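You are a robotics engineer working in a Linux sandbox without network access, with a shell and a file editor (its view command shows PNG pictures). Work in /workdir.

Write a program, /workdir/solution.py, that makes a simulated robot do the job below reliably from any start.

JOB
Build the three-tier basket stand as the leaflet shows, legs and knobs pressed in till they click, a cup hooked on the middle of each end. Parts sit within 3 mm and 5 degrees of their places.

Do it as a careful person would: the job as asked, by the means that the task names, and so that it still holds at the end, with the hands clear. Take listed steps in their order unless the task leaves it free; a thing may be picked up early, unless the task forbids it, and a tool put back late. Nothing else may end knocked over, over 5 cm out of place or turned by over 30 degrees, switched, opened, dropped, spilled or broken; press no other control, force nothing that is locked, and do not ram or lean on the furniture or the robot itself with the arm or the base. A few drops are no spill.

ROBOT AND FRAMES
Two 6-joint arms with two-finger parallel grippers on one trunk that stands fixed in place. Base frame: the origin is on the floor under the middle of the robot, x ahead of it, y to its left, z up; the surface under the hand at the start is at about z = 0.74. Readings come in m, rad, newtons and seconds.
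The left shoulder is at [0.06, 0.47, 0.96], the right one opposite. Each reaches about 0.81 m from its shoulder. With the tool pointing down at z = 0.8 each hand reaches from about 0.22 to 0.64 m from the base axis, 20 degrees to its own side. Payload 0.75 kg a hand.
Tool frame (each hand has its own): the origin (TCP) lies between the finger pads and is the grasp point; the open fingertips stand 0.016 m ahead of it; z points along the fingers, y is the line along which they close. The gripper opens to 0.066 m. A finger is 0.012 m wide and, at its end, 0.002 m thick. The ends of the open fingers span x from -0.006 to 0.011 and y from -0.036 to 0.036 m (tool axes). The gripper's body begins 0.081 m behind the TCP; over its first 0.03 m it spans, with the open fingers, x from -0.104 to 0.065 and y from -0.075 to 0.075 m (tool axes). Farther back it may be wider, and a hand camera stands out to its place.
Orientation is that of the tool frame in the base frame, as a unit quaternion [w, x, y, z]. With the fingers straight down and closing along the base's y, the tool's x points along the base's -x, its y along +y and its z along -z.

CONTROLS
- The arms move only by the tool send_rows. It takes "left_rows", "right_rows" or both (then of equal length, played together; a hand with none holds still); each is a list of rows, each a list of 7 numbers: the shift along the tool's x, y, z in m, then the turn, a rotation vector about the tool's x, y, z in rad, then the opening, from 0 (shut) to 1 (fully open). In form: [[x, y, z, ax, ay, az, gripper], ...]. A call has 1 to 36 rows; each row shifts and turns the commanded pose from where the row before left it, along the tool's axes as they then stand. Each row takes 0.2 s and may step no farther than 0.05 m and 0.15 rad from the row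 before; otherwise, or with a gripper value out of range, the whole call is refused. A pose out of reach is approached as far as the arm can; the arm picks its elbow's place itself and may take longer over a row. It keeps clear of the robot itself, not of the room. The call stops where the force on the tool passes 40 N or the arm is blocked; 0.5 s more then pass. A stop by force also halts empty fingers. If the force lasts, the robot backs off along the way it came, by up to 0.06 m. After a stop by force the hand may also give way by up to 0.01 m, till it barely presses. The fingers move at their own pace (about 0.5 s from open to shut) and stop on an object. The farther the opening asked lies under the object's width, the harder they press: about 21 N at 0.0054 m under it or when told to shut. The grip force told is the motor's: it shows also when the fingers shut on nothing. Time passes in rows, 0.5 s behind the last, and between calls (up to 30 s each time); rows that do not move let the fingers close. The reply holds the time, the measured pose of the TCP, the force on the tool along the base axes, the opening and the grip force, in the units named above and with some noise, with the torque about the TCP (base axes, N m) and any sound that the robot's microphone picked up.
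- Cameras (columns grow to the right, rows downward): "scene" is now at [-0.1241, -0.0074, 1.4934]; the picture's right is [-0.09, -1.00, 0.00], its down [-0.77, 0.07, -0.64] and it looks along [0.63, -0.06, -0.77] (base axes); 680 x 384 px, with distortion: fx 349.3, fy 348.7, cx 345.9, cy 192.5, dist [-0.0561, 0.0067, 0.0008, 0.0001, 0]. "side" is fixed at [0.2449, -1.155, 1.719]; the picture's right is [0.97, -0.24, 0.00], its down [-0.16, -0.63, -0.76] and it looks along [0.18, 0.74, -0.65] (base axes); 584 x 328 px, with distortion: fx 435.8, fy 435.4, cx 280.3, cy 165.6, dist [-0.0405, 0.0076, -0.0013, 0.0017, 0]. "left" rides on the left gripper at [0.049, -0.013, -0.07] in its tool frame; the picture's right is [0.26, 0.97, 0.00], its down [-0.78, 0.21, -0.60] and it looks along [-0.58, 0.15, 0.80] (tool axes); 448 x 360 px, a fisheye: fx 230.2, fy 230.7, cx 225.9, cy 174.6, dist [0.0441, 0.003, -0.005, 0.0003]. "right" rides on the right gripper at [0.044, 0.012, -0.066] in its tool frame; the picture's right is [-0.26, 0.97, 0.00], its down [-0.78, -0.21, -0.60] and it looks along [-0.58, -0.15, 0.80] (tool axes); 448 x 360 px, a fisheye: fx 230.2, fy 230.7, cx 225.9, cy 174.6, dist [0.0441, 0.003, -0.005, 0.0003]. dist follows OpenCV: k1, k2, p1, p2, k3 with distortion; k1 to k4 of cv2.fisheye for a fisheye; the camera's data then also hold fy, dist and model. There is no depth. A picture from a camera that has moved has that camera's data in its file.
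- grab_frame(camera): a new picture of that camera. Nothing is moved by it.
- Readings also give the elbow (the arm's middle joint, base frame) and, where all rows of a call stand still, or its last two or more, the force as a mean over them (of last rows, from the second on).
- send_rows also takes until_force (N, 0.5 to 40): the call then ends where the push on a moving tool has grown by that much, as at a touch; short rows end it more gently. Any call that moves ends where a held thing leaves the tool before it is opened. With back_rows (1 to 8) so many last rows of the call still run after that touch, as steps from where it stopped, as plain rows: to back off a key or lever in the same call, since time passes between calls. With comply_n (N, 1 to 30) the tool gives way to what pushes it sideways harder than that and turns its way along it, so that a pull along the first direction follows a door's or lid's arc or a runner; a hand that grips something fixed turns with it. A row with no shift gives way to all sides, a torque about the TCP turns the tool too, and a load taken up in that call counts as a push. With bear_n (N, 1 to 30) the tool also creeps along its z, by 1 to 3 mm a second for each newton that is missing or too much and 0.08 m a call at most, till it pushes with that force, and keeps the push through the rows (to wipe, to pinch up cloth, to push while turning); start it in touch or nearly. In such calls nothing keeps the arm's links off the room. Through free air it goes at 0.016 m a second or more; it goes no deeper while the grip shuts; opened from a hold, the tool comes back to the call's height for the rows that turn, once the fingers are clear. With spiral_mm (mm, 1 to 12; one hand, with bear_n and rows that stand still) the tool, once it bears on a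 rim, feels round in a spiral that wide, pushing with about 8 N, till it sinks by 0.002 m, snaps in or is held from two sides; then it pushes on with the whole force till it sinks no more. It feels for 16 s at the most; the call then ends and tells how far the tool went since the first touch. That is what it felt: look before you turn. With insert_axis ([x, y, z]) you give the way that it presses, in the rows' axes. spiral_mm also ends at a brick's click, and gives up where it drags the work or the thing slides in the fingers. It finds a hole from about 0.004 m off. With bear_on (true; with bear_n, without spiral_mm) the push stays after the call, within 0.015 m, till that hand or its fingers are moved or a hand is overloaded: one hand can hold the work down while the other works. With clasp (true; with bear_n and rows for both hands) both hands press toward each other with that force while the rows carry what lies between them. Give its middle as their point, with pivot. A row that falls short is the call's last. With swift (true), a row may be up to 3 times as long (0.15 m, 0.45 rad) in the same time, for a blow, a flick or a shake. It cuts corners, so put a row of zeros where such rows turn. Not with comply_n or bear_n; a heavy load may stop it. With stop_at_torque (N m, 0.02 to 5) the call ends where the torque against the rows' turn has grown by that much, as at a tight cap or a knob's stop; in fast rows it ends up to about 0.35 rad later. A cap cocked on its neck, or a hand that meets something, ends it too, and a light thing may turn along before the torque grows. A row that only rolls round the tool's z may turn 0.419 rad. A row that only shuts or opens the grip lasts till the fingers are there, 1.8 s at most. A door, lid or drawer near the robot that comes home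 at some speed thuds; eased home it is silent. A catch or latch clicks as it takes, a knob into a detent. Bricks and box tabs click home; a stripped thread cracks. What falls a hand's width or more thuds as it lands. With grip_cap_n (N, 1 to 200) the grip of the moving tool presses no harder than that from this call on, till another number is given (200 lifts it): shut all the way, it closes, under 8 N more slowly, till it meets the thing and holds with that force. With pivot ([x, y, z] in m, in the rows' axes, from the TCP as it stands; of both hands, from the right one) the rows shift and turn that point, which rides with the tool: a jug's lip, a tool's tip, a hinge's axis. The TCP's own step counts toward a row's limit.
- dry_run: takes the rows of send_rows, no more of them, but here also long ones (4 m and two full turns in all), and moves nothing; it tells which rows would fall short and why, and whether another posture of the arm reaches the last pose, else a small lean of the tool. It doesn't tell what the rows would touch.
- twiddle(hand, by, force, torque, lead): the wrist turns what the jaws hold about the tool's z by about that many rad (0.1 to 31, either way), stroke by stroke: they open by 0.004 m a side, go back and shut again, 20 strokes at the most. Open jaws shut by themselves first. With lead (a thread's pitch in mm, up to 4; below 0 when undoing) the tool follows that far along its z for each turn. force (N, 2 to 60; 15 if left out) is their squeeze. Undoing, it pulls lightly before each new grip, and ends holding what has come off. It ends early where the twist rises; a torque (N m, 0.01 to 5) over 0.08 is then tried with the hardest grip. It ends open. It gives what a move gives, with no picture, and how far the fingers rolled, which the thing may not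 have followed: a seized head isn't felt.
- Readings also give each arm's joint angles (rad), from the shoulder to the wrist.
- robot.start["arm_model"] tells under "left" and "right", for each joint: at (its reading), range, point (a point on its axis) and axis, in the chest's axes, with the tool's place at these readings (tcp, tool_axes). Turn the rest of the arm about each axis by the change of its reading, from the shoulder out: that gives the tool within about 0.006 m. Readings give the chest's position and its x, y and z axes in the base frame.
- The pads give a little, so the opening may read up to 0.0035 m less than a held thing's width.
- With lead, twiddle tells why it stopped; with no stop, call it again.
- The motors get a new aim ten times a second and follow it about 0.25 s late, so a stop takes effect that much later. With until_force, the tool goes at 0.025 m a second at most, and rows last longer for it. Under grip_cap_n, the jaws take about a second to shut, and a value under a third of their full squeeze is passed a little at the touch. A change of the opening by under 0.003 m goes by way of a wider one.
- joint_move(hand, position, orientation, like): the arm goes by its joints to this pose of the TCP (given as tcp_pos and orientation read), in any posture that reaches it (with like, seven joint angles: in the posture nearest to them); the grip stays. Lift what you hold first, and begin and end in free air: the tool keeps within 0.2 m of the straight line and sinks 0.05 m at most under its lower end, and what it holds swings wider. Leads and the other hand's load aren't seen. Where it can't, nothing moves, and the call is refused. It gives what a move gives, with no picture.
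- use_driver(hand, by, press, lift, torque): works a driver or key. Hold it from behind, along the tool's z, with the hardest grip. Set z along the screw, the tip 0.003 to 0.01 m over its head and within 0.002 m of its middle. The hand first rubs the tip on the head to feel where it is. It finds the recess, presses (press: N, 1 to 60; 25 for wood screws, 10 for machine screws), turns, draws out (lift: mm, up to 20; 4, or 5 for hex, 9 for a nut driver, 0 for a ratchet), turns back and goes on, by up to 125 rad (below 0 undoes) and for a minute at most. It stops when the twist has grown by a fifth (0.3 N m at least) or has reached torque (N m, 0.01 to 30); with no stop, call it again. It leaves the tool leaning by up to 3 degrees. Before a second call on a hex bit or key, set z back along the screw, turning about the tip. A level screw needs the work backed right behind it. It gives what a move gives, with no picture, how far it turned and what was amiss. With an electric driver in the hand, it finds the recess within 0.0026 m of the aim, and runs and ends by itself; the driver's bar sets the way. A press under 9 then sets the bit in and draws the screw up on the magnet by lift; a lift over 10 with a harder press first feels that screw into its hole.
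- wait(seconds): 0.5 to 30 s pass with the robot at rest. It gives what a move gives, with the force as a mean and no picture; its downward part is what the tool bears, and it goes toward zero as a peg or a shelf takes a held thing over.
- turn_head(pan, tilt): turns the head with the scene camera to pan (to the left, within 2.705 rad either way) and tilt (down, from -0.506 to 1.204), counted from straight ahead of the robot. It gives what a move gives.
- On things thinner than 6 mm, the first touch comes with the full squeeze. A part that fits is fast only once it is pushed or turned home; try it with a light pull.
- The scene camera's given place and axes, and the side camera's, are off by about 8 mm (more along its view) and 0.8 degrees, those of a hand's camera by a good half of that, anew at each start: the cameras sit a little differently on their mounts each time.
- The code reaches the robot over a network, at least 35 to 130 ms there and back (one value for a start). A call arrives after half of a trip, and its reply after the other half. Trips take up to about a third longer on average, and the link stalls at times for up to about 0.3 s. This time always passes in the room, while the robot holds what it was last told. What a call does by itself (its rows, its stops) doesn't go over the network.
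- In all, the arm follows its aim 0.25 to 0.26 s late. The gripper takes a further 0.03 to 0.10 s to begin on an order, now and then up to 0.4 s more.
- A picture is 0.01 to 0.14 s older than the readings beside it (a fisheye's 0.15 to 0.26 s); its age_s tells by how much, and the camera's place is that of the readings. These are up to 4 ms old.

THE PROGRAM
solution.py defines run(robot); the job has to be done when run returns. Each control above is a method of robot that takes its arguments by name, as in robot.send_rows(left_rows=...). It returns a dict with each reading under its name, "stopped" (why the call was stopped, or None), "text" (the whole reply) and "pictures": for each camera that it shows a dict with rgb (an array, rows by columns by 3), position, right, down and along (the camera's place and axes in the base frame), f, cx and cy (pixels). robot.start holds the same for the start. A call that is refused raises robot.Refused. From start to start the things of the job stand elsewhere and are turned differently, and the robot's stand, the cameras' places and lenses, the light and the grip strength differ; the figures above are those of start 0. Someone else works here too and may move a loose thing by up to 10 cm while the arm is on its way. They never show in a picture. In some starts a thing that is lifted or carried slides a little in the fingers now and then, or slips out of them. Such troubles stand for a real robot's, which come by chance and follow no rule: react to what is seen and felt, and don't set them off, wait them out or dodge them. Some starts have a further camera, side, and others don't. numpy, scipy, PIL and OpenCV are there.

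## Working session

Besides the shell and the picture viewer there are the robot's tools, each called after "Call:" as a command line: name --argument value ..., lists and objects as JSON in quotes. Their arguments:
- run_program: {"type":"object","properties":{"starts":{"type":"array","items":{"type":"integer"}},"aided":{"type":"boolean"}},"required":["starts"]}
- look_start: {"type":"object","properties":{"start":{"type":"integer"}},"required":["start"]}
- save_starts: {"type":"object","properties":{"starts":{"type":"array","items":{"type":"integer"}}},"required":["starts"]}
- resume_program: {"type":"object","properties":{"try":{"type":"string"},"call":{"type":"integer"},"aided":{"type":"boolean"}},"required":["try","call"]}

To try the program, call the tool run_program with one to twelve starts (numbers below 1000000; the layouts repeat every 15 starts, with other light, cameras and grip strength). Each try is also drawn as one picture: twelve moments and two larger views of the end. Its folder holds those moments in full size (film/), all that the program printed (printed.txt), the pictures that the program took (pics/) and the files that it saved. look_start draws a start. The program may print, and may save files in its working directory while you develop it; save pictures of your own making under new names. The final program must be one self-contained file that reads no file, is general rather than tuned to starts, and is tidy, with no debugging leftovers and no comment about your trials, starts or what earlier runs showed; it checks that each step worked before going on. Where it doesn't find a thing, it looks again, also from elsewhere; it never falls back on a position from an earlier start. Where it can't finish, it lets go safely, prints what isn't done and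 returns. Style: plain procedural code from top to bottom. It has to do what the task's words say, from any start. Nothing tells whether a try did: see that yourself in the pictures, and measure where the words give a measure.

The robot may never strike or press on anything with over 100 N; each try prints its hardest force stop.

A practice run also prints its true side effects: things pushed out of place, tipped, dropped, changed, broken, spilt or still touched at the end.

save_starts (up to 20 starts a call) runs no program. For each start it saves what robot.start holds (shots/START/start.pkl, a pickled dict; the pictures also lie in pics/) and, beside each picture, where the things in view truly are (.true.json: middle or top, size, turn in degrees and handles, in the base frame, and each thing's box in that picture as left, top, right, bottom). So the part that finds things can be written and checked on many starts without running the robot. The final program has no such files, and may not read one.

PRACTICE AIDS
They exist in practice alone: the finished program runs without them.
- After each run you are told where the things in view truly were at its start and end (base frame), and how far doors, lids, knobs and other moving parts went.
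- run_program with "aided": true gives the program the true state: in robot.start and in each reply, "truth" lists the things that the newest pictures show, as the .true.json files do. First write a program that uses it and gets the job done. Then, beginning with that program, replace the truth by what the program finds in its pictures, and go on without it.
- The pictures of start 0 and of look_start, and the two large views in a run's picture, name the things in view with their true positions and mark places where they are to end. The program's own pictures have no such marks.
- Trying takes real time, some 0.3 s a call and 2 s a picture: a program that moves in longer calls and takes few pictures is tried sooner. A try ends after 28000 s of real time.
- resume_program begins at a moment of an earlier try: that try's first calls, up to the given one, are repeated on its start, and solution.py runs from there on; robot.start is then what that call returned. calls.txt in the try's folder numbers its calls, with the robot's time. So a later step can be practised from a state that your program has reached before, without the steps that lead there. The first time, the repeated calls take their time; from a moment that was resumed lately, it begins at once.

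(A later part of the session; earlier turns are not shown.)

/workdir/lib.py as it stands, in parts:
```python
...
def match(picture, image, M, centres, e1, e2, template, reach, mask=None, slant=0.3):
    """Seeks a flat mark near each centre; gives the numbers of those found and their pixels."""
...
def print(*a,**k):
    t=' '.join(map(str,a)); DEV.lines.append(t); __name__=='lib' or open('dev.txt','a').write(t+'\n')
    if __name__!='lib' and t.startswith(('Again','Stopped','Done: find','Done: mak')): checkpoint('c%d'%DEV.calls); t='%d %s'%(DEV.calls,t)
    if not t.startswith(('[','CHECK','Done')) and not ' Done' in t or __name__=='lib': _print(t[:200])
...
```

Call:
run_program --starts '[15,16,17,18,19,20,21,22,23,24,25,26]' --aided true

```text
start 15: the program ran to its end; ended at 1020 s after 617 calls; force stops 0; side effects: tr green on the floor; tr knob0 on the floor; tr knob1 on the floor; tr knob2 on the floor; tr knob3 on the floor; tr cup1 on the floor; picture: runs/032_start15/film.png
truly, at the start (base frame, m): yellow tier basket middle [0.403, 0.241, 0.766], turned -47.0 degrees; green tier basket middle [0.41, -0.365, 0.766], turned -90.0 degrees; hook-on cup middle [0.508, -0.568, 0.762], turned -168.0 degrees; hook-on cup middle [0.662, 0.276, 0.762], turned -15.0 degrees; push-in leg middle [0.565, 0.035, 0.793], turned -90.0 degrees; push-in leg middle [0.565, 0.082, 0.793], turned -90.0 degrees; push-in leg middle [0.565, 0.129, 0.793], turned -90.0 degrees; push-in leg middle [0.565, 0.176, 0.793], turned -90.0 degrees; push-in leg middle [0.565, -0.255, 0.793], turned -90.0 degrees; push-in leg middle [0.565, -0.302, 0.793], turned -90.0 degrees; push-in leg middle [0.565, -0.349, 0.793], turned -90.0 degrees; push-in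 leg middle [0.565, -0.396, 0.793], turned -90.0 degrees; corner knob middle [0.597, -0.101, 0.764], turned -159.0 degrees; corner knob middle [0.311, -0.243, 0.764], turned -24.0 degrees; corner knob middle [0.448, 0.022, 0.764], turned -152.0 degrees; corner knob middle [0.401, -0.062, 0.764], turned 9.0 degrees
truly, at the end (base frame, m): yellow tier basket middle [0.504, -0.112, 0.862], turned -88.0 degrees; green tier basket middle [0.289, 0.677, 0.036], turned 88.0 degrees; hook-on cup middle [0.508, -0.568, 0.762], turned -168.0 degrees; hook-on cup middle [0.3, 0.813, 0.021], turned 102.0 degrees; push-in leg middle [0.562, -0.019, 0.815], turned -109.0 degrees; push-in leg middle [0.441, -0.023, 0.815], turned -78.0 degrees; push-in leg middle [0.441, -0.023, 0.91], turned -95.0 degrees; push-in leg middle [0.562, -0.02, 0.91], turned -48.0 degrees; push-in leg middle [0.446, -0.204, 0.815], turned -109.0 degrees; push-in leg middle [0.567, -0.2, 0.815], turned -148.0 degrees; push-in leg middle [0.447, -0.204, 0.91], turned -38.0 degrees; push-in leg middle [0.568, -0.201, 0.91], turned -127.0 degrees; corner knob middle [0.353, 0.765, 0.015], turned -55.0 degrees; corner knob middle [0.346, 0.584, 0.015], turned 1.0 degrees; corner knob middle [0.232, 0.769, 0.015], turned -70.0 degrees; corner knob middle [0.225, 0.589, 0.015], turned 159.0 degrees
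577 Again, since the cup doesn't hang on the middle of the end.
605 Stopped, since the green basket isn't to be seen. Not done: the first cup, the second cup.
end call 617 t 1020.4

start 16: the program ran to its end; ended at 1056 s after 607 calls; force stops 0; side effects: tr green on the floor; tr cup1 on the floor; picture: runs/032_start16/film.png
truly, at the start (base frame, m): yellow tier basket middle [0.41, 0.145, 0.766], turned -90.0 degrees; green tier basket middle [0.392, -0.332, 0.766], turned 12.0 degrees; hook-on cup middle [0.557, -0.58, 0.762], turned -173.0 degrees; hook-on cup middle [0.548, 0.298, 0.767], turned -43.0 degrees; push-in leg middle [0.565, 0.035, 0.793], turned -90.0 degrees; push-in leg middle [0.565, 0.082, 0.793], turned -90.0 degrees; push-in leg middle [0.565, 0.129, 0.793], turned -90.0 degrees; push-in leg middle [0.565, 0.176, 0.793], turned -90.0 degrees; push-in leg middle [0.565, -0.255, 0.793], turned -90.0 degrees; push-in leg middle [0.565, -0.302, 0.793], turned -90.0 degrees; push-in leg middle [0.565, -0.349, 0.793], turned -90.0 degrees; push-in leg middle [0.565, -0.396, 0.793], turned -90.0 degrees; corner knob middle [0.35, -0.105, 0.764], turned 98.0 degrees; corner knob middle [0.303, 0.129, 0.755], turned 156.0 degrees; corner knob middle [0.294, -0.065, 0.755], turned 50.0 degrees; corner knob middle [0.378, -0.142, 0.764], turned 17.0 degrees
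truly, at the end (base frame, m): yellow tier basket middle [0.503, -0.101, 0.862], turned -93.0 degrees; green tier basket middle [0.331, 0.621, 0.07], turned -132.0 degrees; hook-on cup middle [0.557, -0.58, 0.762], turned -173.0 degrees; hook-on cup middle [0.398, 0.716, 0.03], turned 49.0 degrees; push-in leg middle [0.568, -0.014, 0.815], turned -121.0 degrees; push-in leg middle [0.448, -0.008, 0.815], turned -83.0 degrees; push-in leg middle [0.447, -0.008, 0.91], turned -112.0 degrees; push-in leg middle [0.568, -0.014, 0.91], turned -53.0 degrees; push-in leg middle [0.439, -0.188, 0.815], turned -113.0 degrees; push-in leg middle [0.559, -0.194, 0.815], turned -153.0 degrees; push-in leg middle [0.559, -0.194, 0.91], turned 8.0 degrees; push-in leg middle [0.438, -0.188, 0.91], turned -32.0 degrees; corner knob middle [0.255, 0.568, 0.01], turned 48.0 degrees; corner knob middle [0.375, 0.703, 0.131], turned -132.0 degrees; corner knob middle [0.375, 0.703, 0.01], turned -132.0 degrees; corner knob middle [0.255, 0.568, 0.131], turned 48.0 degrees
542 Again, since the cup's hook missed the rim.
565 Again, since the cup doesn't hang on the middle of the end.
595 Stopped, since the green basket isn't to be seen. Not done: the first cup, the second cup.
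end call 607 t 1056.5

start 17: the program ran to its end; ended at 695 s after 425 calls; force stops 0; side effects: none; picture: runs/032_start17/film.png
truly, at the start (base frame, m): yellow tier basket middle [0.373, 0.116, 0.766], turned 88.0 degrees; green tier basket middle [0.391, -0.454, 0.766], turned -175.0 degrees; hook-on cup middle [0.366, -0.256, 0.771], turned -36.0 degrees; hook-on cup middle [0.522, 0.359, 0.762], turned 54.0 degrees; push-in leg middle [0.565, 0.035, 0.793], turned -90.0 degrees; push-in leg middle [0.565, 0.082, 0.793], turned -90.0 degrees; push-in leg middle [0.565, 0.129, 0.793], turned -90.0 degrees; push-in leg middle [0.565, 0.176, 0.793], turned -90.0 degrees; push-in leg middle [0.565, -0.255, 0.793], turned -90.0 degrees; push-in leg middle [0.565, -0.302, 0.793], turned -90.0 degrees; push-in leg middle [0.565, -0.349, 0.793], turned -90.0 degrees; push-in leg middle [0.565, -0.396, 0.793], turned -90.0 degrees; corner knob middle [0.304, -0.229, 0.755], turned 17.0 degrees; corner knob middle [0.604, -0.243, 0.764], turned 11.0 degrees; corner knob middle [0.389, -0.163, 0.764], turned -36.0 degrees; corner knob middle [0.481, 0.044, 0.764], turned -155.0 degrees
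truly, at the end (base frame, m): yellow tier basket middle [0.497, -0.101, 0.862], turned 85.0 degrees; green tier basket middle [0.497, -0.101, 0.957], turned -95.0 degrees; hook-on cup middle [0.366, -0.256, 0.771], turned -36.0 degrees; hook-on cup middle [0.522, 0.359, 0.762], turned 54.0 degrees; push-in leg middle [0.565, -0.016, 0.815], turned -122.0 degrees; push-in leg middle [0.444, -0.006, 0.815], turned -65.0 degrees; push-in leg middle [0.565, -0.016, 0.91], turned -144.0 degrees; push-in leg middle [0.444, -0.006, 0.91], turned -91.0 degrees; push-in leg middle [0.43, -0.186, 0.815], turned -105.0 degrees; push-in leg middle [0.55, -0.196, 0.815], turned -155.0 degrees; push-in leg middle [0.429, -0.186, 0.91], turned -45.0 degrees; push-in leg middle [0.55, -0.196, 0.91], turned -125.0 degrees; corner knob middle [0.304, -0.229, 0.755], turned 17.0 degrees; corner knob middle [0.55, -0.197, 0.978], turned -65.0 degrees; corner knob middle [0.389, -0.163, 0.764], turned -36.0 degrees; corner knob middle [0.554, 0.106, 0.759], turned 124.0 degrees
407 Again, since the knob isn't where it was.
424 Stopped, since no hand can bring the knob to its place. Not done: the knobs, the first cup, the second cup.
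end call 425 t 695.4

start 18: the program ran to its end; ended at 1046 s after 611 calls; force stops 0; side effects: none; picture: runs/032_start18/film.png
truly, at the start (base frame, m): yellow tier basket middle [0.418, 0.218, 0.766], turned 81.0 degrees; green tier basket middle [0.41, -0.353, 0.766], turned 139.0 degrees; hook-on cup middle [0.615, -0.459, 0.762], turned -48.0 degrees; hook-on cup middle [0.675, 0.354, 0.762], turned -82.0 degrees; push-in leg middle [0.565, 0.085, 0.793], turned -90.0 degrees; push-in leg middle [0.565, 0.132, 0.793], turned -90.0 degrees; push-in leg middle [0.565, 0.179, 0.793], turned -90.0 degrees; push-in leg middle [0.565, 0.226, 0.793], turned -90.0 degrees; push-in leg middle [0.565, -0.205, 0.793], turned -90.0 degrees; push-in leg middle [0.565, -0.252, 0.793], turned -90.0 degrees; push-in leg middle [0.565, -0.299, 0.793], turned -90.0 degrees; push-in leg middle [0.565, -0.346, 0.793], turned -90.0 degrees; corner knob middle [0.299, 0.166, 0.755], turned 67.0 degrees; corner knob middle [0.331, 0.066, 0.764], turned -176.0 degrees; corner knob middle [0.3, 0.117, 0.755], turned -5.0 degrees; corner knob middle [0.608, -0.057, 0.764], turned -64.0 degrees
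truly, at the end (base frame, m): yellow tier basket middle [0.5, -0.061, 0.862], turned 88.0 degrees; green tier basket middle [0.5, -0.061, 0.957], turned -92.0 degrees; hook-on cup middle [0.498, -0.176, 0.955], turned -92.0 degrees; hook-on cup middle [0.504, 0.054, 0.955], turned 88.0 degrees; push-in leg middle [0.563, 0.027, 0.815], turned -121.0 degrees; push-in leg middle [0.442, 0.031, 0.815], turned -62.0 degrees; push-in leg middle [0.442, 0.031, 0.91], turned -91.0 degrees; push-in leg middle [0.563, 0.027, 0.91], turned -61.0 degrees; push-in leg middle [0.558, -0.154, 0.815], turned -23.0 degrees; push-in leg middle [0.437, -0.15, 0.815], turned -122.0 degrees; push-in leg middle [0.437, -0.15, 0.91], turned -51.0 degrees; push-in leg middle [0.558, -0.153, 0.91], turned -121.0 degrees; corner knob middle [0.442, 0.031, 0.978], turned 66.0 degrees; corner knob middle [0.437, -0.15, 0.978], turned 101.0 degrees; corner knob middle [0.563, 0.028, 0.978], turned 124.0 degrees; corner knob middle [0.558, -0.153, 0.978], turned 114.0 degrees
end call 611 t 1045.8

start 19: the program ran to its end; ended at 1668 s after 912 calls; force stops 0; side effects: none; picture: runs/032_start19/film.png
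truly, at the start (base frame, m): yellow tier basket middle [0.36, 0.095, 0.766], turned -90.0 degrees; green tier basket middle [0.308, -0.488, 0.766], turned -90.0 degrees; hook-on cup middle [0.542, -0.592, 0.762], turned 23.0 degrees; hook-on cup middle [0.517, 0.209, 0.771], turned -67.0 degrees; push-in leg middle [0.515, -0.015, 0.793], turned -90.0 degrees; push-in leg middle [0.515, 0.032, 0.793], turned -90.0 degrees; push-in leg middle [0.515, 0.079, 0.793], turned -90.0 degrees; push-in leg middle [0.515, 0.126, 0.793], turned -90.0 degrees; push-in leg middle [0.515, -0.305, 0.793], turned -90.0 degrees; push-in leg middle [0.515, -0.352, 0.793], turned -90.0 degrees; push-in leg middle [0.515, -0.399, 0.793], turned -90.0 degrees; push-in leg middle [0.515, -0.446, 0.793], turned -90.0 degrees; corner knob middle [0.46, 0.067, 0.764], turned -117.0 degrees; corner knob middle [0.263, -0.114, 0.764], turned 16.0 degrees; corner knob middle [0.467, -0.384, 0.764], turned 4.0 degrees; corner knob middle [0.336, -0.125, 0.764], turned -16.0 degrees
truly, at the end (base frame, m): yellow tier basket middle [0.454, -0.156, 0.862], turned -90.0 degrees; green tier basket middle [0.454, -0.156, 0.957], turned 90.0 degrees; hook-on cup middle [0.455, -0.271, 0.955], turned -90.0 degrees; hook-on cup middle [0.33, 0.414, 0.762], turned 90.0 degrees; push-in leg middle [0.514, -0.065, 0.815], turned -95.0 degrees; push-in leg middle [0.393, -0.065, 0.815], turned -79.0 degrees; push-in leg middle [0.514, -0.065, 0.91], turned -150.0 degrees; push-in leg middle [0.393, -0.065, 0.91], turned -139.0 degrees; push-in leg middle [0.515, -0.246, 0.815], turned -9.0 degrees; push-in leg middle [0.394, -0.246, 0.815], turned -129.0 degrees; push-in leg middle [0.394, -0.246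, 0.91], turned -49.0 degrees; push-in leg middle [0.515, -0.246, 0.91], turned -149.0 degrees; corner knob middle [0.514, -0.065, 0.978], turned -176.0 degrees; corner knob middle [0.393, -0.066, 0.978], turned 66.0 degrees; corner knob middle [0.515, -0.246, 0.978], turned 43.0 degrees; corner knob middle [0.394, -0.247, 0.978], turned 97.0 degrees
567 Again, since the cup's hook missed the rim.
587 Again, since the green basket can't be made out.
607 Again, since the green basket can't be made out.
665 Again, since the green basket can't be made out.
685 Again, since the green basket can't be made out.
705 Again, since the green basket can't be made out.
725 Again, since the green basket can't be made out.
783 Again, since the green basket can't be made out.
803 Again, since the green basket can't be made out.
823 Again, since the green basket can't be made out.
843 Again, since the green basket can't be made out.
901 Again, since the green basket can't be made out.
901 Stopped, since it went wrong too often. Not done: the second cup.
end call 912 t 1668.1

start 20: the program did not end by itself; ended at 921 s after 562 calls; force stops 0; side effects: none; picture: runs/032_start20/film.png
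truly, at the start (base frame, m): yellow tier basket middle [0.396, 0.298, 0.766], turned 118.0 degrees; green tier basket middle [0.41, -0.265, 0.766], turned -90.0 degrees; hook-on cup middle [0.52, -0.4, 0.77], turned -167.0 degrees; hook-on cup middle [0.638, 0.364, 0.767], turned -77.0 degrees; push-in leg middle [0.565, 0.135, 0.793], turned -90.0 degrees; push-in leg middle [0.565, 0.182, 0.793], turned -90.0 degrees; push-in leg middle [0.565, 0.229, 0.793], turned -90.0 degrees; push-in leg middle [0.565, 0.276, 0.793], turned -90.0 degrees; push-in leg middle [0.565, -0.155, 0.793], turned -90.0 degrees; push-in leg middle [0.565, -0.202, 0.793], turned -90.0 degrees; push-in leg middle [0.565, -0.249, 0.793], turned -90.0 degrees; push-in leg middle [0.565, -0.296, 0.793], turned -90.0 degrees; corner knob middle [0.298, -0.229, 0.755], turned 8.0 degrees; corner knob middle [0.29, 0.13, 0.755], turned 24.0 degrees; corner knob middle [0.522, 0.131, 0.764], turned -115.0 degrees; corner knob middle [0.51, -0.142, 0.764], turned 161.0 degrees
truly, at the end (base frame, m): yellow tier basket middle [0.498, -0.012, 0.862], turned -88.0 degrees; green tier basket middle [0.498, -0.013, 0.957], turned 92.0 degrees; hook-on cup middle [0.447, -0.456, 0.762], turned 162.0 degrees; hook-on cup middle [0.495, 0.102, 0.955], turned 92.0 degrees; push-in leg middle [0.556, 0.08, 0.815], turned -160.0 degrees; push-in leg middle [0.435, 0.077, 0.815], turned -58.0 degrees; push-in leg middle [0.556, 0.08, 0.91], turned -167.0 degrees; push-in leg middle [0.435, 0.077, 0.91], turned -118.0 degrees; push-in leg middle [0.44, -0.104, 0.815], turned -88.0 degrees; push-in leg middle [0.561, -0.101, 0.815], turned -118.0 degrees; push-in leg middle [0.44, -0.104, 0.91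], turned -66.0 degrees; push-in leg middle [0.561, -0.101, 0.91], turned -108.0 degrees; corner knob middle [0.44, -0.105, 0.978], turned -170.0 degrees; corner knob middle [0.435, 0.076, 0.978], turned 66.0 degrees; corner knob middle [0.556, 0.08, 0.978], turned -36.0 degrees; corner knob middle [0.561, -0.101, 0.978], turned 93.0 degrees
545 Again, since the cup isn't where it was.

start 21: the program ran to its end; ended at 1164 s after 683 calls; force stops 0; side effects: none; picture: runs/032_start21/film.png
truly, at the start (base frame, m): yellow tier basket middle [0.346, 0.241, 0.766], turned -168.0 degrees; green tier basket middle [0.297, -0.367, 0.766], turned 90.0 degrees; hook-on cup middle [0.5, -0.429, 0.771], turned -22.0 degrees; hook-on cup middle [0.643, 0.283, 0.762], turned 125.0 degrees; push-in leg middle [0.515, 0.085, 0.793], turned -90.0 degrees; push-in leg middle [0.515, 0.132, 0.793], turned -90.0 degrees; push-in leg middle [0.515, 0.179, 0.793], turned -90.0 degrees; push-in leg middle [0.515, 0.226, 0.793], turned -90.0 degrees; push-in leg middle [0.515, -0.205, 0.793], turned -90.0 degrees; push-in leg middle [0.515, -0.252, 0.793], turned -90.0 degrees; push-in leg middle [0.515, -0.299, 0.793], turned -90.0 degrees; push-in leg middle [0.515, -0.346, 0.793], turned -90.0 degrees; corner knob middle [0.399, 0.068, 0.764], turned 28.0 degrees; corner knob middle [0.467, -0.276, 0.764], turned -53.0 degrees; corner knob middle [0.559, 0.119, 0.764], turned -99.0 degrees; corner knob middle [0.401, -0.375, 0.764], turned 115.0 degrees
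truly, at the end (base frame, m): yellow tier basket middle [0.45, -0.059, 0.862], turned 90.0 degrees; green tier basket middle [0.629, 0.397, 0.757], turned 1.0 degrees; hook-on cup middle [0.743, 0.399, 0.762], turned 1.0 degrees; hook-on cup middle [0.491, 0.376, 0.762], turned -132.0 degrees; push-in leg middle [0.511, 0.032, 0.815], turned -51.0 degrees; push-in leg middle [0.39, 0.032, 0.815], turned -61.0 degrees; push-in leg middle [0.389, 0.032, 0.91], turned -111.0 degrees; push-in leg middle [0.51, 0.032, 0.91], turned -51.0 degrees; push-in leg middle [0.389, -0.149, 0.815], turned -91.0 degrees; push-in leg middle [0.51, -0.149, 0.815], turned -101.0 degrees; push-in leg middle [0.389, -0.149, 0.91], turned -32.0 degrees; push-in leg middle [0.51, -0.149, 0.91], turned -141.0 degrees; corner knob middle [0.54, 0.334, 0.778], turned 98.0 degrees; corner knob middle [0.718, 0.459, 0.778], turned -12.0 degrees; corner knob middle [0.537, 0.455, 0.778], turned -18.0 degrees; corner knob middle [0.721, 0.338, 0.778], turned 165.0 degrees
564 Again, since the cup doesn't hang on the middle of the end.
605 Again, since the green basket can't be made out.
625 Again, since the green basket can't be made out.
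671 Stopped, since the green basket isn't to be seen. Not done: the second cup.
end call 683 t 1163.5

start 22: the program ran to its end; ended at 961 s after 568 calls; force stops 0; side effects: none; picture: runs/032_start22/film.png
truly, at the start (base frame, m): yellow tier basket middle [0.403, 0.351, 0.766], turned -103.0 degrees; green tier basket middle [0.41, -0.265, 0.766], turned -90.0 degrees; hook-on cup middle [0.476, -0.464, 0.762], turned -29.0 degrees; hook-on cup middle [0.545, 0.353, 0.771], turned -71.0 degrees; push-in leg middle [0.565, 0.135, 0.793], turned -90.0 degrees; push-in leg middle [0.565, 0.182, 0.793], turned -90.0 degrees; push-in leg middle [0.565, 0.229, 0.793], turned -90.0 degrees; push-in leg middle [0.565, 0.276, 0.793], turned -90.0 degrees; push-in leg middle [0.565, -0.155, 0.793], turned -90.0 degrees; push-in leg middle [0.565, -0.202, 0.793], turned -90.0 degrees; push-in leg middle [0.565, -0.249, 0.793], turned -90.0 degrees; push-in leg middle [0.565, -0.296, 0.793], turned -90.0 degrees; corner knob middle [0.365, 0.194, 0.764], turned 115.0 degrees; corner knob middle [0.315, 0.072, 0.764], turned -18.0 degrees; corner knob middle [0.399, 0.063, 0.764], turned -30.0 degrees; corner knob middle [0.397, 0.105, 0.764], turned -169.0 degrees
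truly, at the end (base frame, m): yellow tier basket middle [0.498, -0.009, 0.862], turned 91.0 degrees; green tier basket middle [0.411, 0.539, 0.757], turned -135.0 degrees; hook-on cup middle [0.476, -0.464, 0.762], turned -29.0 degrees; hook-on cup middle [0.329, 0.459, 0.762], turned -135.0 degrees; push-in leg middle [0.558, 0.082, 0.815], turned -160.0 degrees; push-in leg middle [0.437, 0.081, 0.815], turned -70.0 degrees; push-in leg middle [0.437, 0.08, 0.91], turned -110.0 degrees; push-in leg middle [0.558, 0.082, 0.91], turned -70.0 degrees; push-in leg middle [0.56, -0.099, 0.815], turned -10.0 degrees; push-in leg middle [0.439, -0.1, 0.815], turned -121.0 degrees; push-in leg middle [0.439, -0.101, 0.91], turned -70.0 degrees; push-in leg middle [0.56, -0.099, 0.91], turned -110.0 degrees; corner knob middle [0.39, 0.432, 0.778], turned -91.0 degrees; corner knob middle [0.517, 0.561, 0.778], turned 67.0 degrees; corner knob middle [0.431, 0.646, 0.778], turned 145.0 degrees; corner knob middle [0.304, 0.517, 0.778], turned -33.0 degrees
529 Again, since the cup doesn't hang on the middle of the end.
557 Stopped, since the green basket isn't to be seen. Not done: the first cup, the second cup.
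end call 568 t 961.4

start 23: the program ran to its end; ended at 1019 s after 597 calls; force stops 0; side effects: none; picture: runs/032_start23/film.png
truly, at the start (base frame, m): yellow tier basket middle [0.366, 0.145, 0.766], turned -172.0 degrees; green tier basket middle [0.332, -0.436, 0.766], turned 95.0 degrees; hook-on cup middle [0.543, -0.534, 0.771], turned -113.0 degrees; hook-on cup middle [0.376, 0.295, 0.762], turned 26.0 degrees; push-in leg middle [0.515, -0.015, 0.793], turned -90.0 degrees; push-in leg middle [0.515, 0.032, 0.793], turned -90.0 degrees; push-in leg middle [0.515, 0.079, 0.793], turned -90.0 degrees; push-in leg middle [0.515, 0.126, 0.793], turned -90.0 degrees; push-in leg middle [0.515, -0.305, 0.793], turned -90.0 degrees; push-in leg middle [0.515, -0.352, 0.793], turned -90.0 degrees; push-in leg middle [0.515, -0.399, 0.793], turned -90.0 degrees; push-in leg middle [0.515, -0.446, 0.793], turned -90.0 degrees; corner knob middle [0.472, 0.005, 0.764], turned -109.0 degrees; corner knob middle [0.33, -0.254, 0.764], turned 85.0 degrees; corner knob middle [0.278, -0.162, 0.764], turned 61.0 degrees; corner knob middle [0.353, -0.11, 0.764], turned 56.0 degrees
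truly, at the end (base frame, m): yellow tier basket middle [0.446, -0.163, 0.862], turned 87.0 degrees; green tier basket middle [0.446, -0.162, 0.957], turned -93.0 degrees; hook-on cup middle [0.44, -0.277, 0.955], turned -93.0 degrees; hook-on cup middle [0.452, -0.047, 0.955], turned 87.0 degrees; push-in leg middle [0.511, -0.076, 0.815], turned -113.0 degrees; push-in leg middle [0.391, -0.069, 0.815], turned -72.0 degrees; push-in leg middle [0.39, -0.069, 0.91], turned -107.0 degrees; push-in leg middle [0.511, -0.075, 0.91], turned -42.0 degrees; push-in leg middle [0.381, -0.25, 0.815], turned -73.0 degrees; push-in leg middle [0.502, -0.257, 0.815], turned -113.0 degrees; push-in leg middle [0.381, -0.25, 0.91], turned -62.0 degrees; push-in leg middle [0.502, -0.256, 0.91], turned -153.0 degrees; corner knob middle [0.511, -0.075, 0.978], turned -72.0 degrees; corner knob middle [0.502, -0.256, 0.978], turned 102.0 degrees; corner knob middle [0.381, -0.249, 0.978], turned 78.0 degrees; corner knob middle [0.391, -0.069, 0.978], turned 92.0 degrees
499 Again, since the cup isn't where it was.
end call 597 t 1019.3

start 24: the program ran to its end; ended at 1262 s after 690 calls; force stops 0; side effects: none; picture: runs/032_start24/film.png
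truly, at the start (base frame, m): yellow tier basket middle [0.469, 0.213, 0.766], turned 104.0 degrees; green tier basket middle [0.449, -0.404, 0.766], turned -124.0 degrees; hook-on cup middle [0.639, -0.572, 0.765], turned 105.0 degrees; hook-on cup middle [0.483, 0.038, 0.771], turned 110.0 degrees; push-in leg middle [0.615, -0.015, 0.793], turned -90.0 degrees; push-in leg middle [0.615, 0.032, 0.793], turned -90.0 degrees; push-in leg middle [0.615, 0.079, 0.793], turned -90.0 degrees; push-in leg middle [0.615, 0.126, 0.793], turned -90.0 degrees; push-in leg middle [0.615, -0.305, 0.793], turned -90.0 degrees; push-in leg middle [0.615, -0.352, 0.793], turned -90.0 degrees; push-in leg middle [0.615, -0.399, 0.793], turned -90.0 degrees; push-in leg middle [0.615, -0.446, 0.793], turned -90.0 degrees; corner knob middle [0.448, -0.156, 0.764], turned 0.0 degrees; corner knob middle [0.369, -0.01, 0.764], turned 167.0 degrees; corner knob middle [0.35, 0.056, 0.755], turned 147.0 degrees; corner knob middle [0.454, -0.064, 0.764], turned -144.0 degrees
truly, at the end (base frame, m): yellow tier basket middle [0.55, -0.163, 0.862], turned 92.0 degrees; green tier basket middle [0.55, -0.162, 0.957], turned -88.0 degrees; hook-on cup middle [0.555, -0.277, 0.955], turned -88.0 degrees; hook-on cup middle [0.545, -0.047, 0.955], turned 92.0 degrees; push-in leg middle [0.486, -0.075, 0.815], turned -88.0 degrees; push-in leg middle [0.607, -0.07, 0.815], turned -38.0 degrees; push-in leg middle [0.486, -0.075, 0.91], turned -98.0 degrees; push-in leg middle [0.607, -0.07, 0.91], turned -70.0 degrees; push-in leg middle [0.614, -0.251, 0.815], turned -18.0 degrees; push-in leg middle [0.493, -0.256, 0.815], turned -128.0 degrees; push-in leg middle [0.614, -0.25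, 0.91], turned 2.0 degrees; push-in leg middle [0.493, -0.256, 0.91], turned -58.0 degrees; corner knob middle [0.493, -0.255, 0.978], turned -17.0 degrees; corner knob middle [0.606, -0.069, 0.978], turned 178.0 degrees; corner knob middle [0.486, -0.075, 0.978], turned 159.0 degrees; corner knob middle [0.614, -0.25, 0.978], turned -52.0 degrees
280 Again, since something is in the way of the right hand.
563 Again, since the right hand finds no free way.
565 Again, since the right hand finds no free way.
567 Again, since the right hand finds no free way.
598 Again, since the cup isn't where it was.
end call 690 t 1262.2

start 25: the program ran to its end; ended at 1166 s after 674 calls; force stops 0; side effects: none; picture: runs/032_start25/film.png
truly, at the start (base frame, m): yellow tier basket middle [0.356, 0.213, 0.766], turned -97.0 degrees; green tier basket middle [0.401, -0.415, 0.766], turned 7.0 degrees; hook-on cup middle [0.709, -0.418, 0.762], turned 124.0 degrees; hook-on cup middle [0.524, 0.237, 0.771], turned -65.0 degrees; push-in leg middle [0.565, 0.035, 0.793], turned -90.0 degrees; push-in leg middle [0.565, 0.082, 0.793], turned -90.0 degrees; push-in leg middle [0.565, 0.129, 0.793], turned -90.0 degrees; push-in leg middle [0.565, 0.176, 0.793], turned -90.0 degrees; push-in leg middle [0.565, -0.255, 0.793], turned -90.0 degrees; push-in leg middle [0.565, -0.302, 0.793], turned -90.0 degrees; push-in leg middle [0.565, -0.349, 0.793], turned -90.0 degrees; push-in leg middle [0.565, -0.396, 0.793], turned -90.0 degrees; corner knob middle [0.464, -0.25, 0.764], turned 123.0 degrees; corner knob middle [0.375, 0.068, 0.764], turned -136.0 degrees; corner knob middle [0.304, -0.036, 0.755], turned -62.0 degrees; corner knob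 middle [0.443, 0.081, 0.764], turned -171.0 degrees
truly, at the end (base frame, m): yellow tier basket middle [0.501, -0.103, 0.862], turned 91.0 degrees; green tier basket middle [0.5, -0.103, 0.957], turned 91.0 degrees; hook-on cup middle [0.5, -0.218, 0.955], turned -89.0 degrees; hook-on cup middle [0.495, 0.012, 0.955], turned 91.0 degrees; push-in leg middle [0.56, -0.012, 0.815], turned -120.0 degrees; push-in leg middle [0.439, -0.014, 0.815], turned -80.0 degrees; push-in leg middle [0.56, -0.012, 0.91], turned -148.0 degrees; push-in leg middle [0.439, -0.013, 0.91], turned -102.0 degrees; push-in leg middle [0.441, -0.195, 0.815], turned -99.0 degrees; push-in leg middle [0.562, -0.193, 0.815], turned -150.0 degrees; push-in leg middle [0.562, -0.193, 0.91], turned 10.0 degrees; push-in leg middle [0.441, -0.194, 0.91], turned -79.0 degrees; corner knob middle [0.562, -0.193, 0.978], turned 44.0 degrees; corner knob middle [0.439, -0.013, 0.978], turned -105.0 degrees; corner knob middle [0.441, -0.194, 0.978], turned 59.0 degrees; corner knob middle [0.56, -0.012, 0.978], turned -101.0 degrees
605 Again, since the cup doesn't hang on the middle of the end.
673 Stopped, since a cup isn't to be found. Not done: the second cup.
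end call 674 t 1166.3

start 26: the program ran to its end; ended at 1657 s after 941 calls; force stops 6, the hardest at 60 N; side effects: none; picture: runs/032_start26/film.png
truly, at the start (base frame, m): yellow tier basket middle [0.41, 0.145, 0.766], turned -90.0 degrees; green tier basket middle [0.403, -0.34, 0.766], turned 97.0 degrees; hook-on cup middle [0.541, -0.474, 0.771], turned 38.0 degrees; hook-on cup middle [0.524, 0.29, 0.768], turned -17.0 degrees; push-in leg middle [0.565, 0.035, 0.793], turned -90.0 degrees; push-in leg middle [0.565, 0.082, 0.793], turned -90.0 degrees; push-in leg middle [0.565, 0.129, 0.793], turned -90.0 degrees; push-in leg middle [0.565, 0.176, 0.793], turned -90.0 degrees; push-in leg middle [0.565, -0.255, 0.793], turned -90.0 degrees; push-in leg middle [0.565, -0.302, 0.793], turned -90.0 degrees; push-in leg middle [0.565, -0.349, 0.793], turned -90.0 degrees; push-in leg middle [0.565, -0.396, 0.793], turned -90.0 degrees; corner knob middle [0.287, 0.069, 0.755], turned 90.0 degrees; corner knob middle [0.526, -0.326, 0.764], turned -80.0 degrees; corner knob middle [0.301, 0.102, 0.755], turned 169.0 degrees; corner knob middle [0.317, -0.156, 0.764], turned -178.0 degrees
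truly, at the end (base frame, m): yellow tier basket middle [0.503, -0.11, 0.862], turned -91.0 degrees; green tier basket middle [0.503, -0.11, 0.957], turned -90.0 degrees; hook-on cup middle [0.542, -0.474, 0.771], turned 38.0 degrees; hook-on cup middle [0.524, 0.29, 0.768], turned -16.0 degrees; push-in leg middle [0.565, -0.02, 0.815], turned -121.0 degrees; push-in leg middle [0.444, -0.019, 0.815], turned -61.0 degrees; push-in leg middle [0.443, -0.019, 0.91], turned -110.0 degrees; push-in leg middle [0.564, -0.02, 0.91], turned -51.0 degrees; push-in leg middle [0.563, -0.201, 0.815], turned -10.0 degrees; push-in leg middle [0.442, -0.2, 0.815], turned -122.0 degrees; push-in leg middle [0.442, -0.2, 0.91], turned -41.0 degrees; push-in leg middle [0.563, -0.201, 0.91], turned -132.0 degrees; corner knob middle [0.287, 0.069, 0.755], turned 90.0 degrees; corner knob middle [0.526, -0.326, 0.764], turned -80.0 degrees; corner knob middle [0.276, 0.164, 0.75], turned -156.0 degrees; corner knob middle [0.317, -0.156, 0.764], turned -178.0 degrees
386 Again, since the knob isn't where it was.
406 Again, since the knob isn't where it was.
409 Again, since the left arm was stopped: stopped in row 7 (left hand): the force on the tool passed its limit at 60 N (the readings are from after the stop); the commanded pose is now the measured o
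411 Again, since the left arm was stopped: stopped in row 8 (left hand): the force on the tool passed its limit at 43 N (the readings are from after the stop) (hand on the robot's body); the commanded
413 Again, since the left arm was stopped: stopped in row 6 (left hand): the force on the tool passed its limit at 49 N (the readings are from after the stop) (hand on the robot's body); the commanded
423 Again, since the left arm was stopped: stopped in row 4 (left hand): the arm was blocked (hand on the robot's body); the commanded pose is now the measured one.
427 Again, since the left arm was stopped: stopped in row 5 (left hand): the force on the tool passed its limit at 46 N (the readings are from after the stop) (hand on the robot's body); the commanded
504 Again, since the left hand finds no free way.
616 Again, since the knob isn't where it was.
724 Again, since the knob isn't where it was.
827 Again, since the knob isn't where it was.
939 Again, since the knob isn't where it was.
939 Stopped, since it went wrong too often. Not done: the knobs, the first cup, the second cup.
end call 941 t 1656.8
```

```bash
cd /workdir; for s in 15 16 21 22 25 18 23 24 20 19; do echo "== $s"; grep -E "hung|Again|Stopped" runs/032_start$s/dev.txt | cut -c1-150 | head -6; done; tail -5 runs/032_start20/printed.txt; tail -12 runs/032_start20/dev.txt | cut -c1-200
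```

```text
== 15
[577] hung 2 0.75 [-0.3 -2.   1.3  1.1 -4.2  0.1] true [-115.1   -2.     7. ]
Again, since the cup doesn't hang on the middle of the end.
Stopped, since the green basket isn't to be seen. Not done: the first cup, the second cup.
== 16
Again, since the cup's hook missed the rim.
[565] hung 2 0.80 [  0.5  -5.    0.4   0.4 -10.1   0.2] true [-114.9   -5.     7. ]
Again, since the cup doesn't hang on the middle of the end.
Stopped, since the green basket isn't to be seen. Not done: the first cup, the second cup.
== 21
[527] hung 3 0.85 [  0.6   0.4   0.3   0.  -16.1   0.3] true [-115.    1.    7.]
[564] hung 2 0.83 [ 0.4  2.2  0.6  0.7 -9.1  0.5] true [-115.    2.    7.]
Again, since the cup doesn't hang on the middle of the end.
Again, since the green basket can't be made out.
Again, since the green basket can't be made out.
Stopped, since the green basket isn't to be seen. Not done: the second cup.
== 22
[529] hung 2 0.83 [-0.1  2.4  1.4  0.7 -7.4  0.8] true [-115.    3.    7.]
Again, since the cup doesn't hang on the middle of the end.
Stopped, since the green basket isn't to be seen. Not done: the first cup, the second cup.
== 25
[550] hung 2 0.84 [ -0.    1.8   0.5   0.  -12.3   0.1] true [-115.    2.    7.]
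[605] hung 0 0.00 [-0.  0.  0.  0.  0. -0.] true [-115.1   -3.     7. ]
Again, since the cup doesn't hang on the middle of the end.
Stopped, since a cup isn't to be found. Not done: the second cup.
== 18
[572] hung 1 0.81 [ 1.3  1.1 -0.2  0.2 -6.7  0.2] true [-114.1    0.     7. ]
[610] hung 1 0.83 [-0.8 -1.1  2.3 -0.4 -6.9  0.2] true [-115.   -2.    7.]
== 23
Again, since the cup isn't where it was.
[556] hung 2 0.77 [ 0.2  0.   0.6  0.3 -6.8  0.1] true [-115.2   -0.     7. ]
[596] hung 2 0.86 [  0.   -0.4   0.9  -0.9 -15.9   0.7] true [-115.2   -0.     7. ]
== 24
Again, since something is in the way of the right hand.
Again, since the right hand finds no free way.
Again, since the right hand finds no free way.
Again, since the right hand finds no free way.
Again, since the cup isn't where it was.
[651] hung 2 0.73 [ -0.8  -0.1   0.3  -0.9 -20.   -1. ] true [-114.1   -1.     7. ]
== 20
[541] hung 2 0.84 [ 0.3  0.   1.2  1.  -5.9  0.6] true [-115.    1.    7.]
Again, since the cup isn't where it was.
== 19
[518] hung 2 0.84 [ -0.6  -0.4   2.   -0.8 -10.4   0.7] true [-115.   -1.    7.]
Again, since the cup's hook missed the rim.
Again, since the green basket can't be made out.
Again, since the green basket can't be made out.
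Again, since the green basket can't be made out.
Again, since the green basket can't be made out.
545 Again, since the cup isn't where it was.
[531] advance [ 0.5  0.8 -0.2] F[ 4.  2. -0.]
[532] advance [0.8 0.5 1.8] F[5. 3. 3.]
[532] enter [ 1.1 -1.3  2.8] F[ 5.3 -0.8  3.1] set()
[541] hung 2 0.84 [ 0.3  0.   1.2  1.  -5.9  0.6] true [-115.    1.    7.]
CHECKPOINT cup1 call 541 t 869.1 cpu 67
[541] done cup
Done: the first cup.
[541] plan cup at [ 524.  -387.8  747.1] right cost 0.63 tilt 0.4
[545] relocate cup 0.10 [-9.9  5.6 -0.  -0.6 -0.6 47.8]
Again, since the cup isn't where it was.
CHECKPOINT c545 call 545 t 879.8 cpu 68
[554] found cup 0.87[ 452. -450.  739.]/2 0.83[ 450. -449.  779.]/178 0.37x[ 680. -178.  773.]/113 0.23x[ 689. -184.  744.]/24
```

```bash
cd /workdir; ls runs/032_start20 | head -60 | tr '\n' ' '; echo; cat runs/032_start20/printed.txt | cut -c1-300; tail -5 runs/032_start20/calls.txt | cut -c1-200; ls -la --time-style=full-iso runs/032_start20/dev.txt runs/032_start20/film.png runs/032_start26/dev.txt runs/032_start18/dev.txt; ls -la --time-style=full-iso runs/032_start20/pics | tail -4; free -m
```

```text
calls.txt ck_basket2.pkl ck_basket3.pkl ck_c545.pkl ck_c71.pkl ck_cup1.pkl ck_knob1.pkl ck_knob2.pkl ck_knob3.pkl ck_knob4.pkl ck_leg1.pkl ck_leg2.pkl ck_leg3.pkl ck_leg4.pkl ck_leg5.pkl ck_leg6.pkl ck_leg7.pkl ck_leg8.pkl dev.txt film film.png pics printed.txt solution.py 
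545 Again, since the cup isn't where it was.
558 907.8 s grab_frame
559 912.8 s send_rows
560 912.9 s grab_frame
561 921.1 s send_rows
562 921.2 s grab_frame
-rw-r--r-- 1 agent agent   21244 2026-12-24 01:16:47.666723477 +0000 runs/032_start18/dev.txt
-rw-r--r-- 1 agent agent   19117 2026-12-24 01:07:36.159733384 +0000 runs/032_start20/dev.txt
-rw-r--r-- 1 agent agent 1310246 1970-01-01 00:00:00.000000000 +0000 runs/032_start20/film.png
-rw-r--r-- 1 agent agent   18685 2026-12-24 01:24:31.990743061 +0000 runs/032_start26/dev.txt
-rw-r--r-- 1 agent agent    273 1970-01-01 00:00:00.000000000 +0000 610_right.json
-rw-r--r-- 1 agent agent 212136 1970-01-01 00:00:00.000000000 +0000 610_right.png
-rw-r--r-- 1 agent agent    274 1970-01-01 00:00:00.000000000 +0000 613_right.json
-rw-r--r-- 1 agent agent 202169 1970-01-01 00:00:00.000000000 +0000 613_right.png
               total        used        free      shared  buff/cache   available
Mem:            3984         296        3767          13          88        3688
Swap:              0           0           0
```

```bash
cd /workdir; for s in 16 22; do echo "== $s"; awk '/Done: the knobs/{f=1} f' runs/032_start$s/dev.txt | grep -v -E "advance|CHECK" | cut -c1-130 | head -48; done
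```

```text
== 16
Done: the knobs.
[512] plan cup at [547.5 291.5 744.1] left cost 2.70 tilt 0.6
[516] relocate cup 0.80 [-1.2 -2.6 -0.9 10.5 -5.3 29.8]
[517] lineup [-0.2  1.9  1.6] F[ 8.  1. -2.]
[518] lineup [-0.4  0.4 -0.4] F[ 7.  2. -3.]
[525] grip 41.8 [ 2.2 -0.6  3.2]
[527] load cup 0.78 [-0.3  0.6 -2.3 -3.  -3.  -2.7] true [ 3.4  0.6 -0. ] tilt 10/11
[531] load cup 0.74 [-0.4 -0.1 -1.1 -0.6  4.3 -4.8] true [-3.7  0.3  2.1] tilt 2/0
[532] lineup [0.5 2.6 2.1] F[ 5. -1.  1.]
[533] lineup [-0.1  2.   2.6] F[ 9. -1.  2.]
[534] lineup [0.5 1.  0.6] F[-6.  1. -0.]
[535] lineup [0.4 0.3 1.6] F[6. 0. 1.]
[537] enter [ 1.   0.4 18.4] F[-4.2  7.5 -1.3] set()
[540] enter [ 0.   0.5 11.8] F[-0.5  1.8 -2.7] set()
[541] enter [-0.1 -0.3 15.8] F[ 4.9 -6.5  1.4] set()
Again, since the cup's hook missed the rim.
[546] load cup 0.74 [-0.2 -0.5 -0.8 -0.5  5.1 -4.8] true [-2.6 -0.2  1.8] tilt 2/0
[547] lineup [-0.6  1.8 -2. ] F[ 2. -0.  2.]
[548] lineup [-0.5  1.6  4.5] F[0. 0. 0.]
[549] lineup [1.2 1.1 0.1] F[-4.  1.  3.]
[550] lineup [0.8 0.9 1.2] F[-6.  1.  1.]
[551] lineup [0.3 0.8 1.8] F[ 9. -1.  4.]
[553] enter [-1.5 -0.1  9.3] F[-4.   7.7 -1. ] set()
[554] enter [-0.6 -1.7  6.3] F[ 4.2 -4.2  0.1] set()
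[556] enter [-0.1 -0.7  0.3] F[ 5.5 -5.3  2.2] set()
[565] hung 2 0.80 [  0.5  -5.    0.4   0.4 -10.1   0.2] true [-114.9   -5.     7. ]
Again, since the cup doesn't hang on the middle of the end.
[565] plan cup at [503.9  17.4 930.5] left cost 1.72 tilt 0.6
[567] relocate cup 0.79 [ 2.6 -0.7 -0.9 -7.5 -1.1 -8.5]
[568] lineup [-1.2 -1.8 -2.3] F[-5.  0.  0.]
[569] lineup [ 1.3 -1.4  1.4] F[-7.  1. -2.]
[570] lineup [0.7 0.1 1. ] F[ 2. -0.  2.]
[577] grip 41.8 [-3.9  1.4 -7. ]
[579] load cup 0.72 [-0.4  0.2 -0.   4.7 -1.9  5. ] true [-1.8 -0.4  1. ] tilt 1/1
Stopped, since the green basket isn't to be seen. Not done: the first cup, the second cup.
[597] load cup 0.75 [0.6 0.6 0.  1.7 0.9 5.8] true [ 5.5 -1.3  0.9] tilt 0/0
[606] send_rows HEARD thud STOPPED None
end call 607 t 1056.5
== 22
Done: the knobs.
[493] plan cup at [547.1 347.1 748.6] left cost 0.82 tilt 0.4
[497] relocate cup 0.83 [-1.4  0.2 -1.1 14.4  2.3 -5.5]
[498] lineup [-0.1  0.1 -1.1] F[-2.  0.  2.]
[499] lineup [-0.  -0.2 -0.6] F[ 6. -1. -2.]
[504] grip 48.8 [-0.3 -0.2  0.5]
[506] load cup 0.80 [-0.1  0.6 -0.6 -2.6 -1.  -1. ] true [0.8 3.4 0.9] tilt 0/1
[510] load cup 0.77 [-0.6  0.7 -0.4 -2.4  0.1 -0.3] true [0.7 4.9 0.6] tilt 2/0
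[511] lineup [0.6 0.5 0.7] F[-1.  0.  0.]
[512] lineup [0.1 0.5 0.5] F[-2.  1.  1.]
[514] enter [ 0.4 -0.1 17. ] F[-4.8  4.7 -1.8] set()
[517] enter [ 3.7 -1.9 12.3] F[0.2 1.4 1.4] set()
[520] enter [ 3.1 -0.3  4.3] F[3.  0.3 4.5] set()
[529] hung 2 0.83 [-0.1  2.4  1.4  0.7 -7.4  0.8] true [-115.    3.    7.]
Again, since the cup doesn't hang on the middle of the end.
[529] plan cup at [499.2 104.2 929.3] left cost 0.67 tilt 0.4
[532] relocate cup 0.81 [  0.4   0.6   0.1  -5.  -12.2   2.2]
[533] lineup [-0.1  0.2 -0.3] F[ 1. -0.  1.]
[534] lineup [-0.4  0.1 -0.1] F[-0. -1.  2.]
[539] grip 41.7 [-1.6  0.2  0.1]
[541] load cup 0.71 [ 0.   0.3 -1.3  4.  -1.8  2. ] true [0.1 4.1 1.9] tilt 1/1
Stopped, since the green basket isn't to be seen. Not done: the first cup, the second cup.
[559] load cup 0.76 [ 1.   0.6 -1.9  3.5 -1.7  0.8] true [-0.3  2.4  0.4] tilt 1/0
end call 568 t 961.4
```

```bash
cd /workdir; grep -h " load " runs/032_start*/dev.txt | python3 -c "
import sys,re,numpy as np
D={}
for l in sys.stdin:
    m=re.match(r'\[(\d+)\] load (\w+) ([-\d.]+) \[(.*?)\]',l); v=np.array(m[4].split(),float); D.setdefault(m[2],[]).append(np.r_[float(m[3]),v])
    if abs(v[:3]).max()>2.5 or abs(v[3:]).max()>40 or float(m[3])<.45: print(l.strip()[:130])
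np.set_printoptions(precision=2,suppress=True,linewidth=200)
for k,v in D.items(): print(k,len(v),np.mean(v,0),np.std(v,0))
" | tail -50; grep -h HEARD runs/032_start*/dev.txt | grep -v "HEARD snap STOPPED None" | cut -c1-140 | head -20
```

```text
[423] load knob 0.44 [-2.   0.7 -0.3  0.2 -0.  -0.3] true [ 2.1 -0.1  1.3] tilt 3/0
[479] load knob 0.46 [ 0.8 -0.4 -3.4 -0.   0.1  0. ] true [ 3.7 -0.4 -0.2] tilt 1/0
[407] load knob 0.34 [-1.8 -1.  -0.3 -0.1 -0.3 -0.1] true [ 6.2 -4.2 -2.6] tilt 1/0
[106] load leg 0.62 [ 1.5  0.2 -1.3  2.3 76.8 -2.6] true [-1.6  2.5 -2. ] tilt 1/4
[138] load leg 0.61 [ 2.4  0.1 -2.6 -0.5 87.3  0.9] true [-2.5  1.1 -1.4] tilt 2/4
[142] load leg 0.64 [ 2.7  0.5 -3.3 -0.1 81.3  0.1] true [-1.2  0.9 -1.7] tilt 3/0
[417] load knob 0.40 [-0.4  0.4  1.2  0.   0.1  0. ] true [-2.7 -0.2 -0.7] tilt 0/0
[528] load cup 0.82 [ -3.4   0.3   1.2  -0.  -70.4  -1.6] true [-1.   0.6 -1. ] tilt 2/4
[382] load knob 0.41 [-0.  -0.4 -0.1 -0.1 -0.   0.1] true [-5.8 -3.  -0.6] tilt 1/0
[410] load knob 0.41 [-0.5  0.8  1.   0.   0.1  0.1] true [-1.1 -5.1 -3.1] tilt 0/0
[440] load knob 0.44 [-2.1 -0.7  0.5 -0.1  0.2  0.1] true [-5.2 -3.8 -0.6] tilt 1/0
[466] load knob 0.42 [-0.2 -0.3 -0.4 -0.1  0.1  0.1] true [-3.7 -3.9 -2.5] tilt 0/0
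[552] load cup 0.79 [ 0.3  0.6 -3.6  0.4  2.1 -3.3] true [-2.1 -1.7 -3.7] tilt 0/0
[558] load cup 0.77 [ 0.7  1.3 -3.4  3.5  3.9  2.2] true [-4.9 -0.6 -1.9] tilt 1/0
[727] load cup 0.51 [  8.1   0.5  -7.2  -0.2 329.6  -0.2] true [ -0.7  -0.3 -13.3] tilt 10/18
[845] load cup 0.83 [  2.4   0.3   1.5  -1.9 -55.2  -2.4] true [-0.9 -0.  -3.5] tilt 2/3
[239] load leg 0.66 [-0.7 -0.3  2.7 -0.8  1.7  0.4] true [ -0.9 -10.2   1.3] tilt 1/0
[296] load leg 0.70 [ 0.5 -0.1  2.8  1.6  1.8 -0.6] true [-2.3 -8.1 -1.3] tilt 1/0
[388] load knob 0.43 [-0.6  0.1  2.4 -0.3  0.2  0.4] true [-4.3 -9.2  2.3] tilt 2/0
[422] load knob 0.38 [-1.  -0.1  2.1  0.1  0.4 -0. ] true [-2.9  5.   1.2] tilt 1/0
[477] load knob 0.43 [-1.1 -0.2  0.4 -0.1  0.1  0.1] true [-2.8  2.3 -0.6] tilt 0/0
[388] load knob 0.32 [-1.3  0.3  1.5  0.1 -0.1 -0.1] true [0.9 3.1 1.8] tilt 1/0
[475] load knob 0.44 [ 0.3 -0.3  0.6  0.   0.1 -0. ] true [1.7 3.9 1.2] tilt 1/0
[259] load leg 0.43 [ 0.4 -0.6  0.5  1.5 -0.6 -1.4] true [-6.1 -5.3 -2.5] tilt 1/0
[454] load knob 0.43 [-1.5  0.5  0.1  0.1  0.1 -0.1] true [-6.7 -2.  -3.8] tilt 0/0
[139] load leg 0.41 [ 0.3  1.  -1.5 -0.1  0.5 -0.1] true [-4.1  2.6 -1.3] tilt 2/0
[452] load knob 0.43 [-0.4 -0.2 -1.7  0.2  0.1 -0.3] true [-2.6  3.5 -2.5] tilt 1/0
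[456] load knob 0.43 [-1.1 -0.8  0.3 -0.   0.2 -0.2] true [-5.4  5.8  0.4] tilt 2/0
[538] load knob 0.35 [-0.9 -0.4  0.4 -0.1  0.1  0.1] true [-4.5  5.4  0. ] tilt 1/0
[665] load cup 0.82 [  -9.8   -0.6    7.5   -1.7 -296.3    3.1] true [-0.7  7.1  2.3] tilt 0/2
[671] load cup 0.78 [ -10.8    0.1    6.6   -2.1 -296.2    4.4] true [-3.9  5.1 -0.3] tilt 3/0
[504] load cup 0.78 [ -4.6  -0.8   1.7  -5.7 -69.7  -7.6] true [-9.  -1.3 -2.5] tilt 0/1
[506] load cup 0.71 [ -3.6  -1.    1.1  -1.4 -49.4  -3.7] true [-7.9 -2.6 -2.1] tilt 2/1
[273] load leg 0.43 [ 0.8 -0.4  1.2  1.   0.6 -0.4] true [-1.9  0.3 -2.5] tilt 1/0
knob 86 [ 0.5  -0.54 -0.02 -0.03  0.    0.11  0.01] [0.07 0.69 0.49 1.17 0.13 0.12 0.14]
leg 194 [ 0.64  0.3   0.02  0.01 -0.02  2.08  0.01] [ 0.06  0.61  0.4   0.98  1.51 10.03  0.75]
cup 64 [ 0.76 -0.37  0.23 -0.4  -0.54 -8.04 -0.54] [ 0.05  2.3   0.5   1.98  2.19 67.97  3.66]
[615] send_rows HEARD thud, thud, thud STOPPED None
[606] send_rows HEARD thud STOPPED None
[408] send_rows HEARD None STOPPED stopped in row 7 (left hand): the force on the tool passed its limit at 60 N (the readings are from after
[410] send_rows HEARD None STOPPED stopped in row 8 (left hand): the force on the tool passed its limit at 43 N (the readings are from after
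[412] send_rows HEARD None STOPPED stopped in row 6 (left hand): the force on the tool passed its limit at 49 N (the readings are from after
[422] send_rows HEARD None STOPPED stopped in row 4 (left hand): the arm was blocked (hand on the robot's body); the commanded pose is now t
[423] joint_move HEARD None STOPPED stopped (left hand): the force on the tool passed its limit at 40 N (the readings are from after the sto
[426] send_rows HEARD None STOPPED stopped in row 5 (left hand): the force on the tool passed its limit at 46 N (the readings are from after
[427] joint_move HEARD None STOPPED stopped (left hand): the force on the tool passed its limit at 40 N (the readings are from after the sto
```

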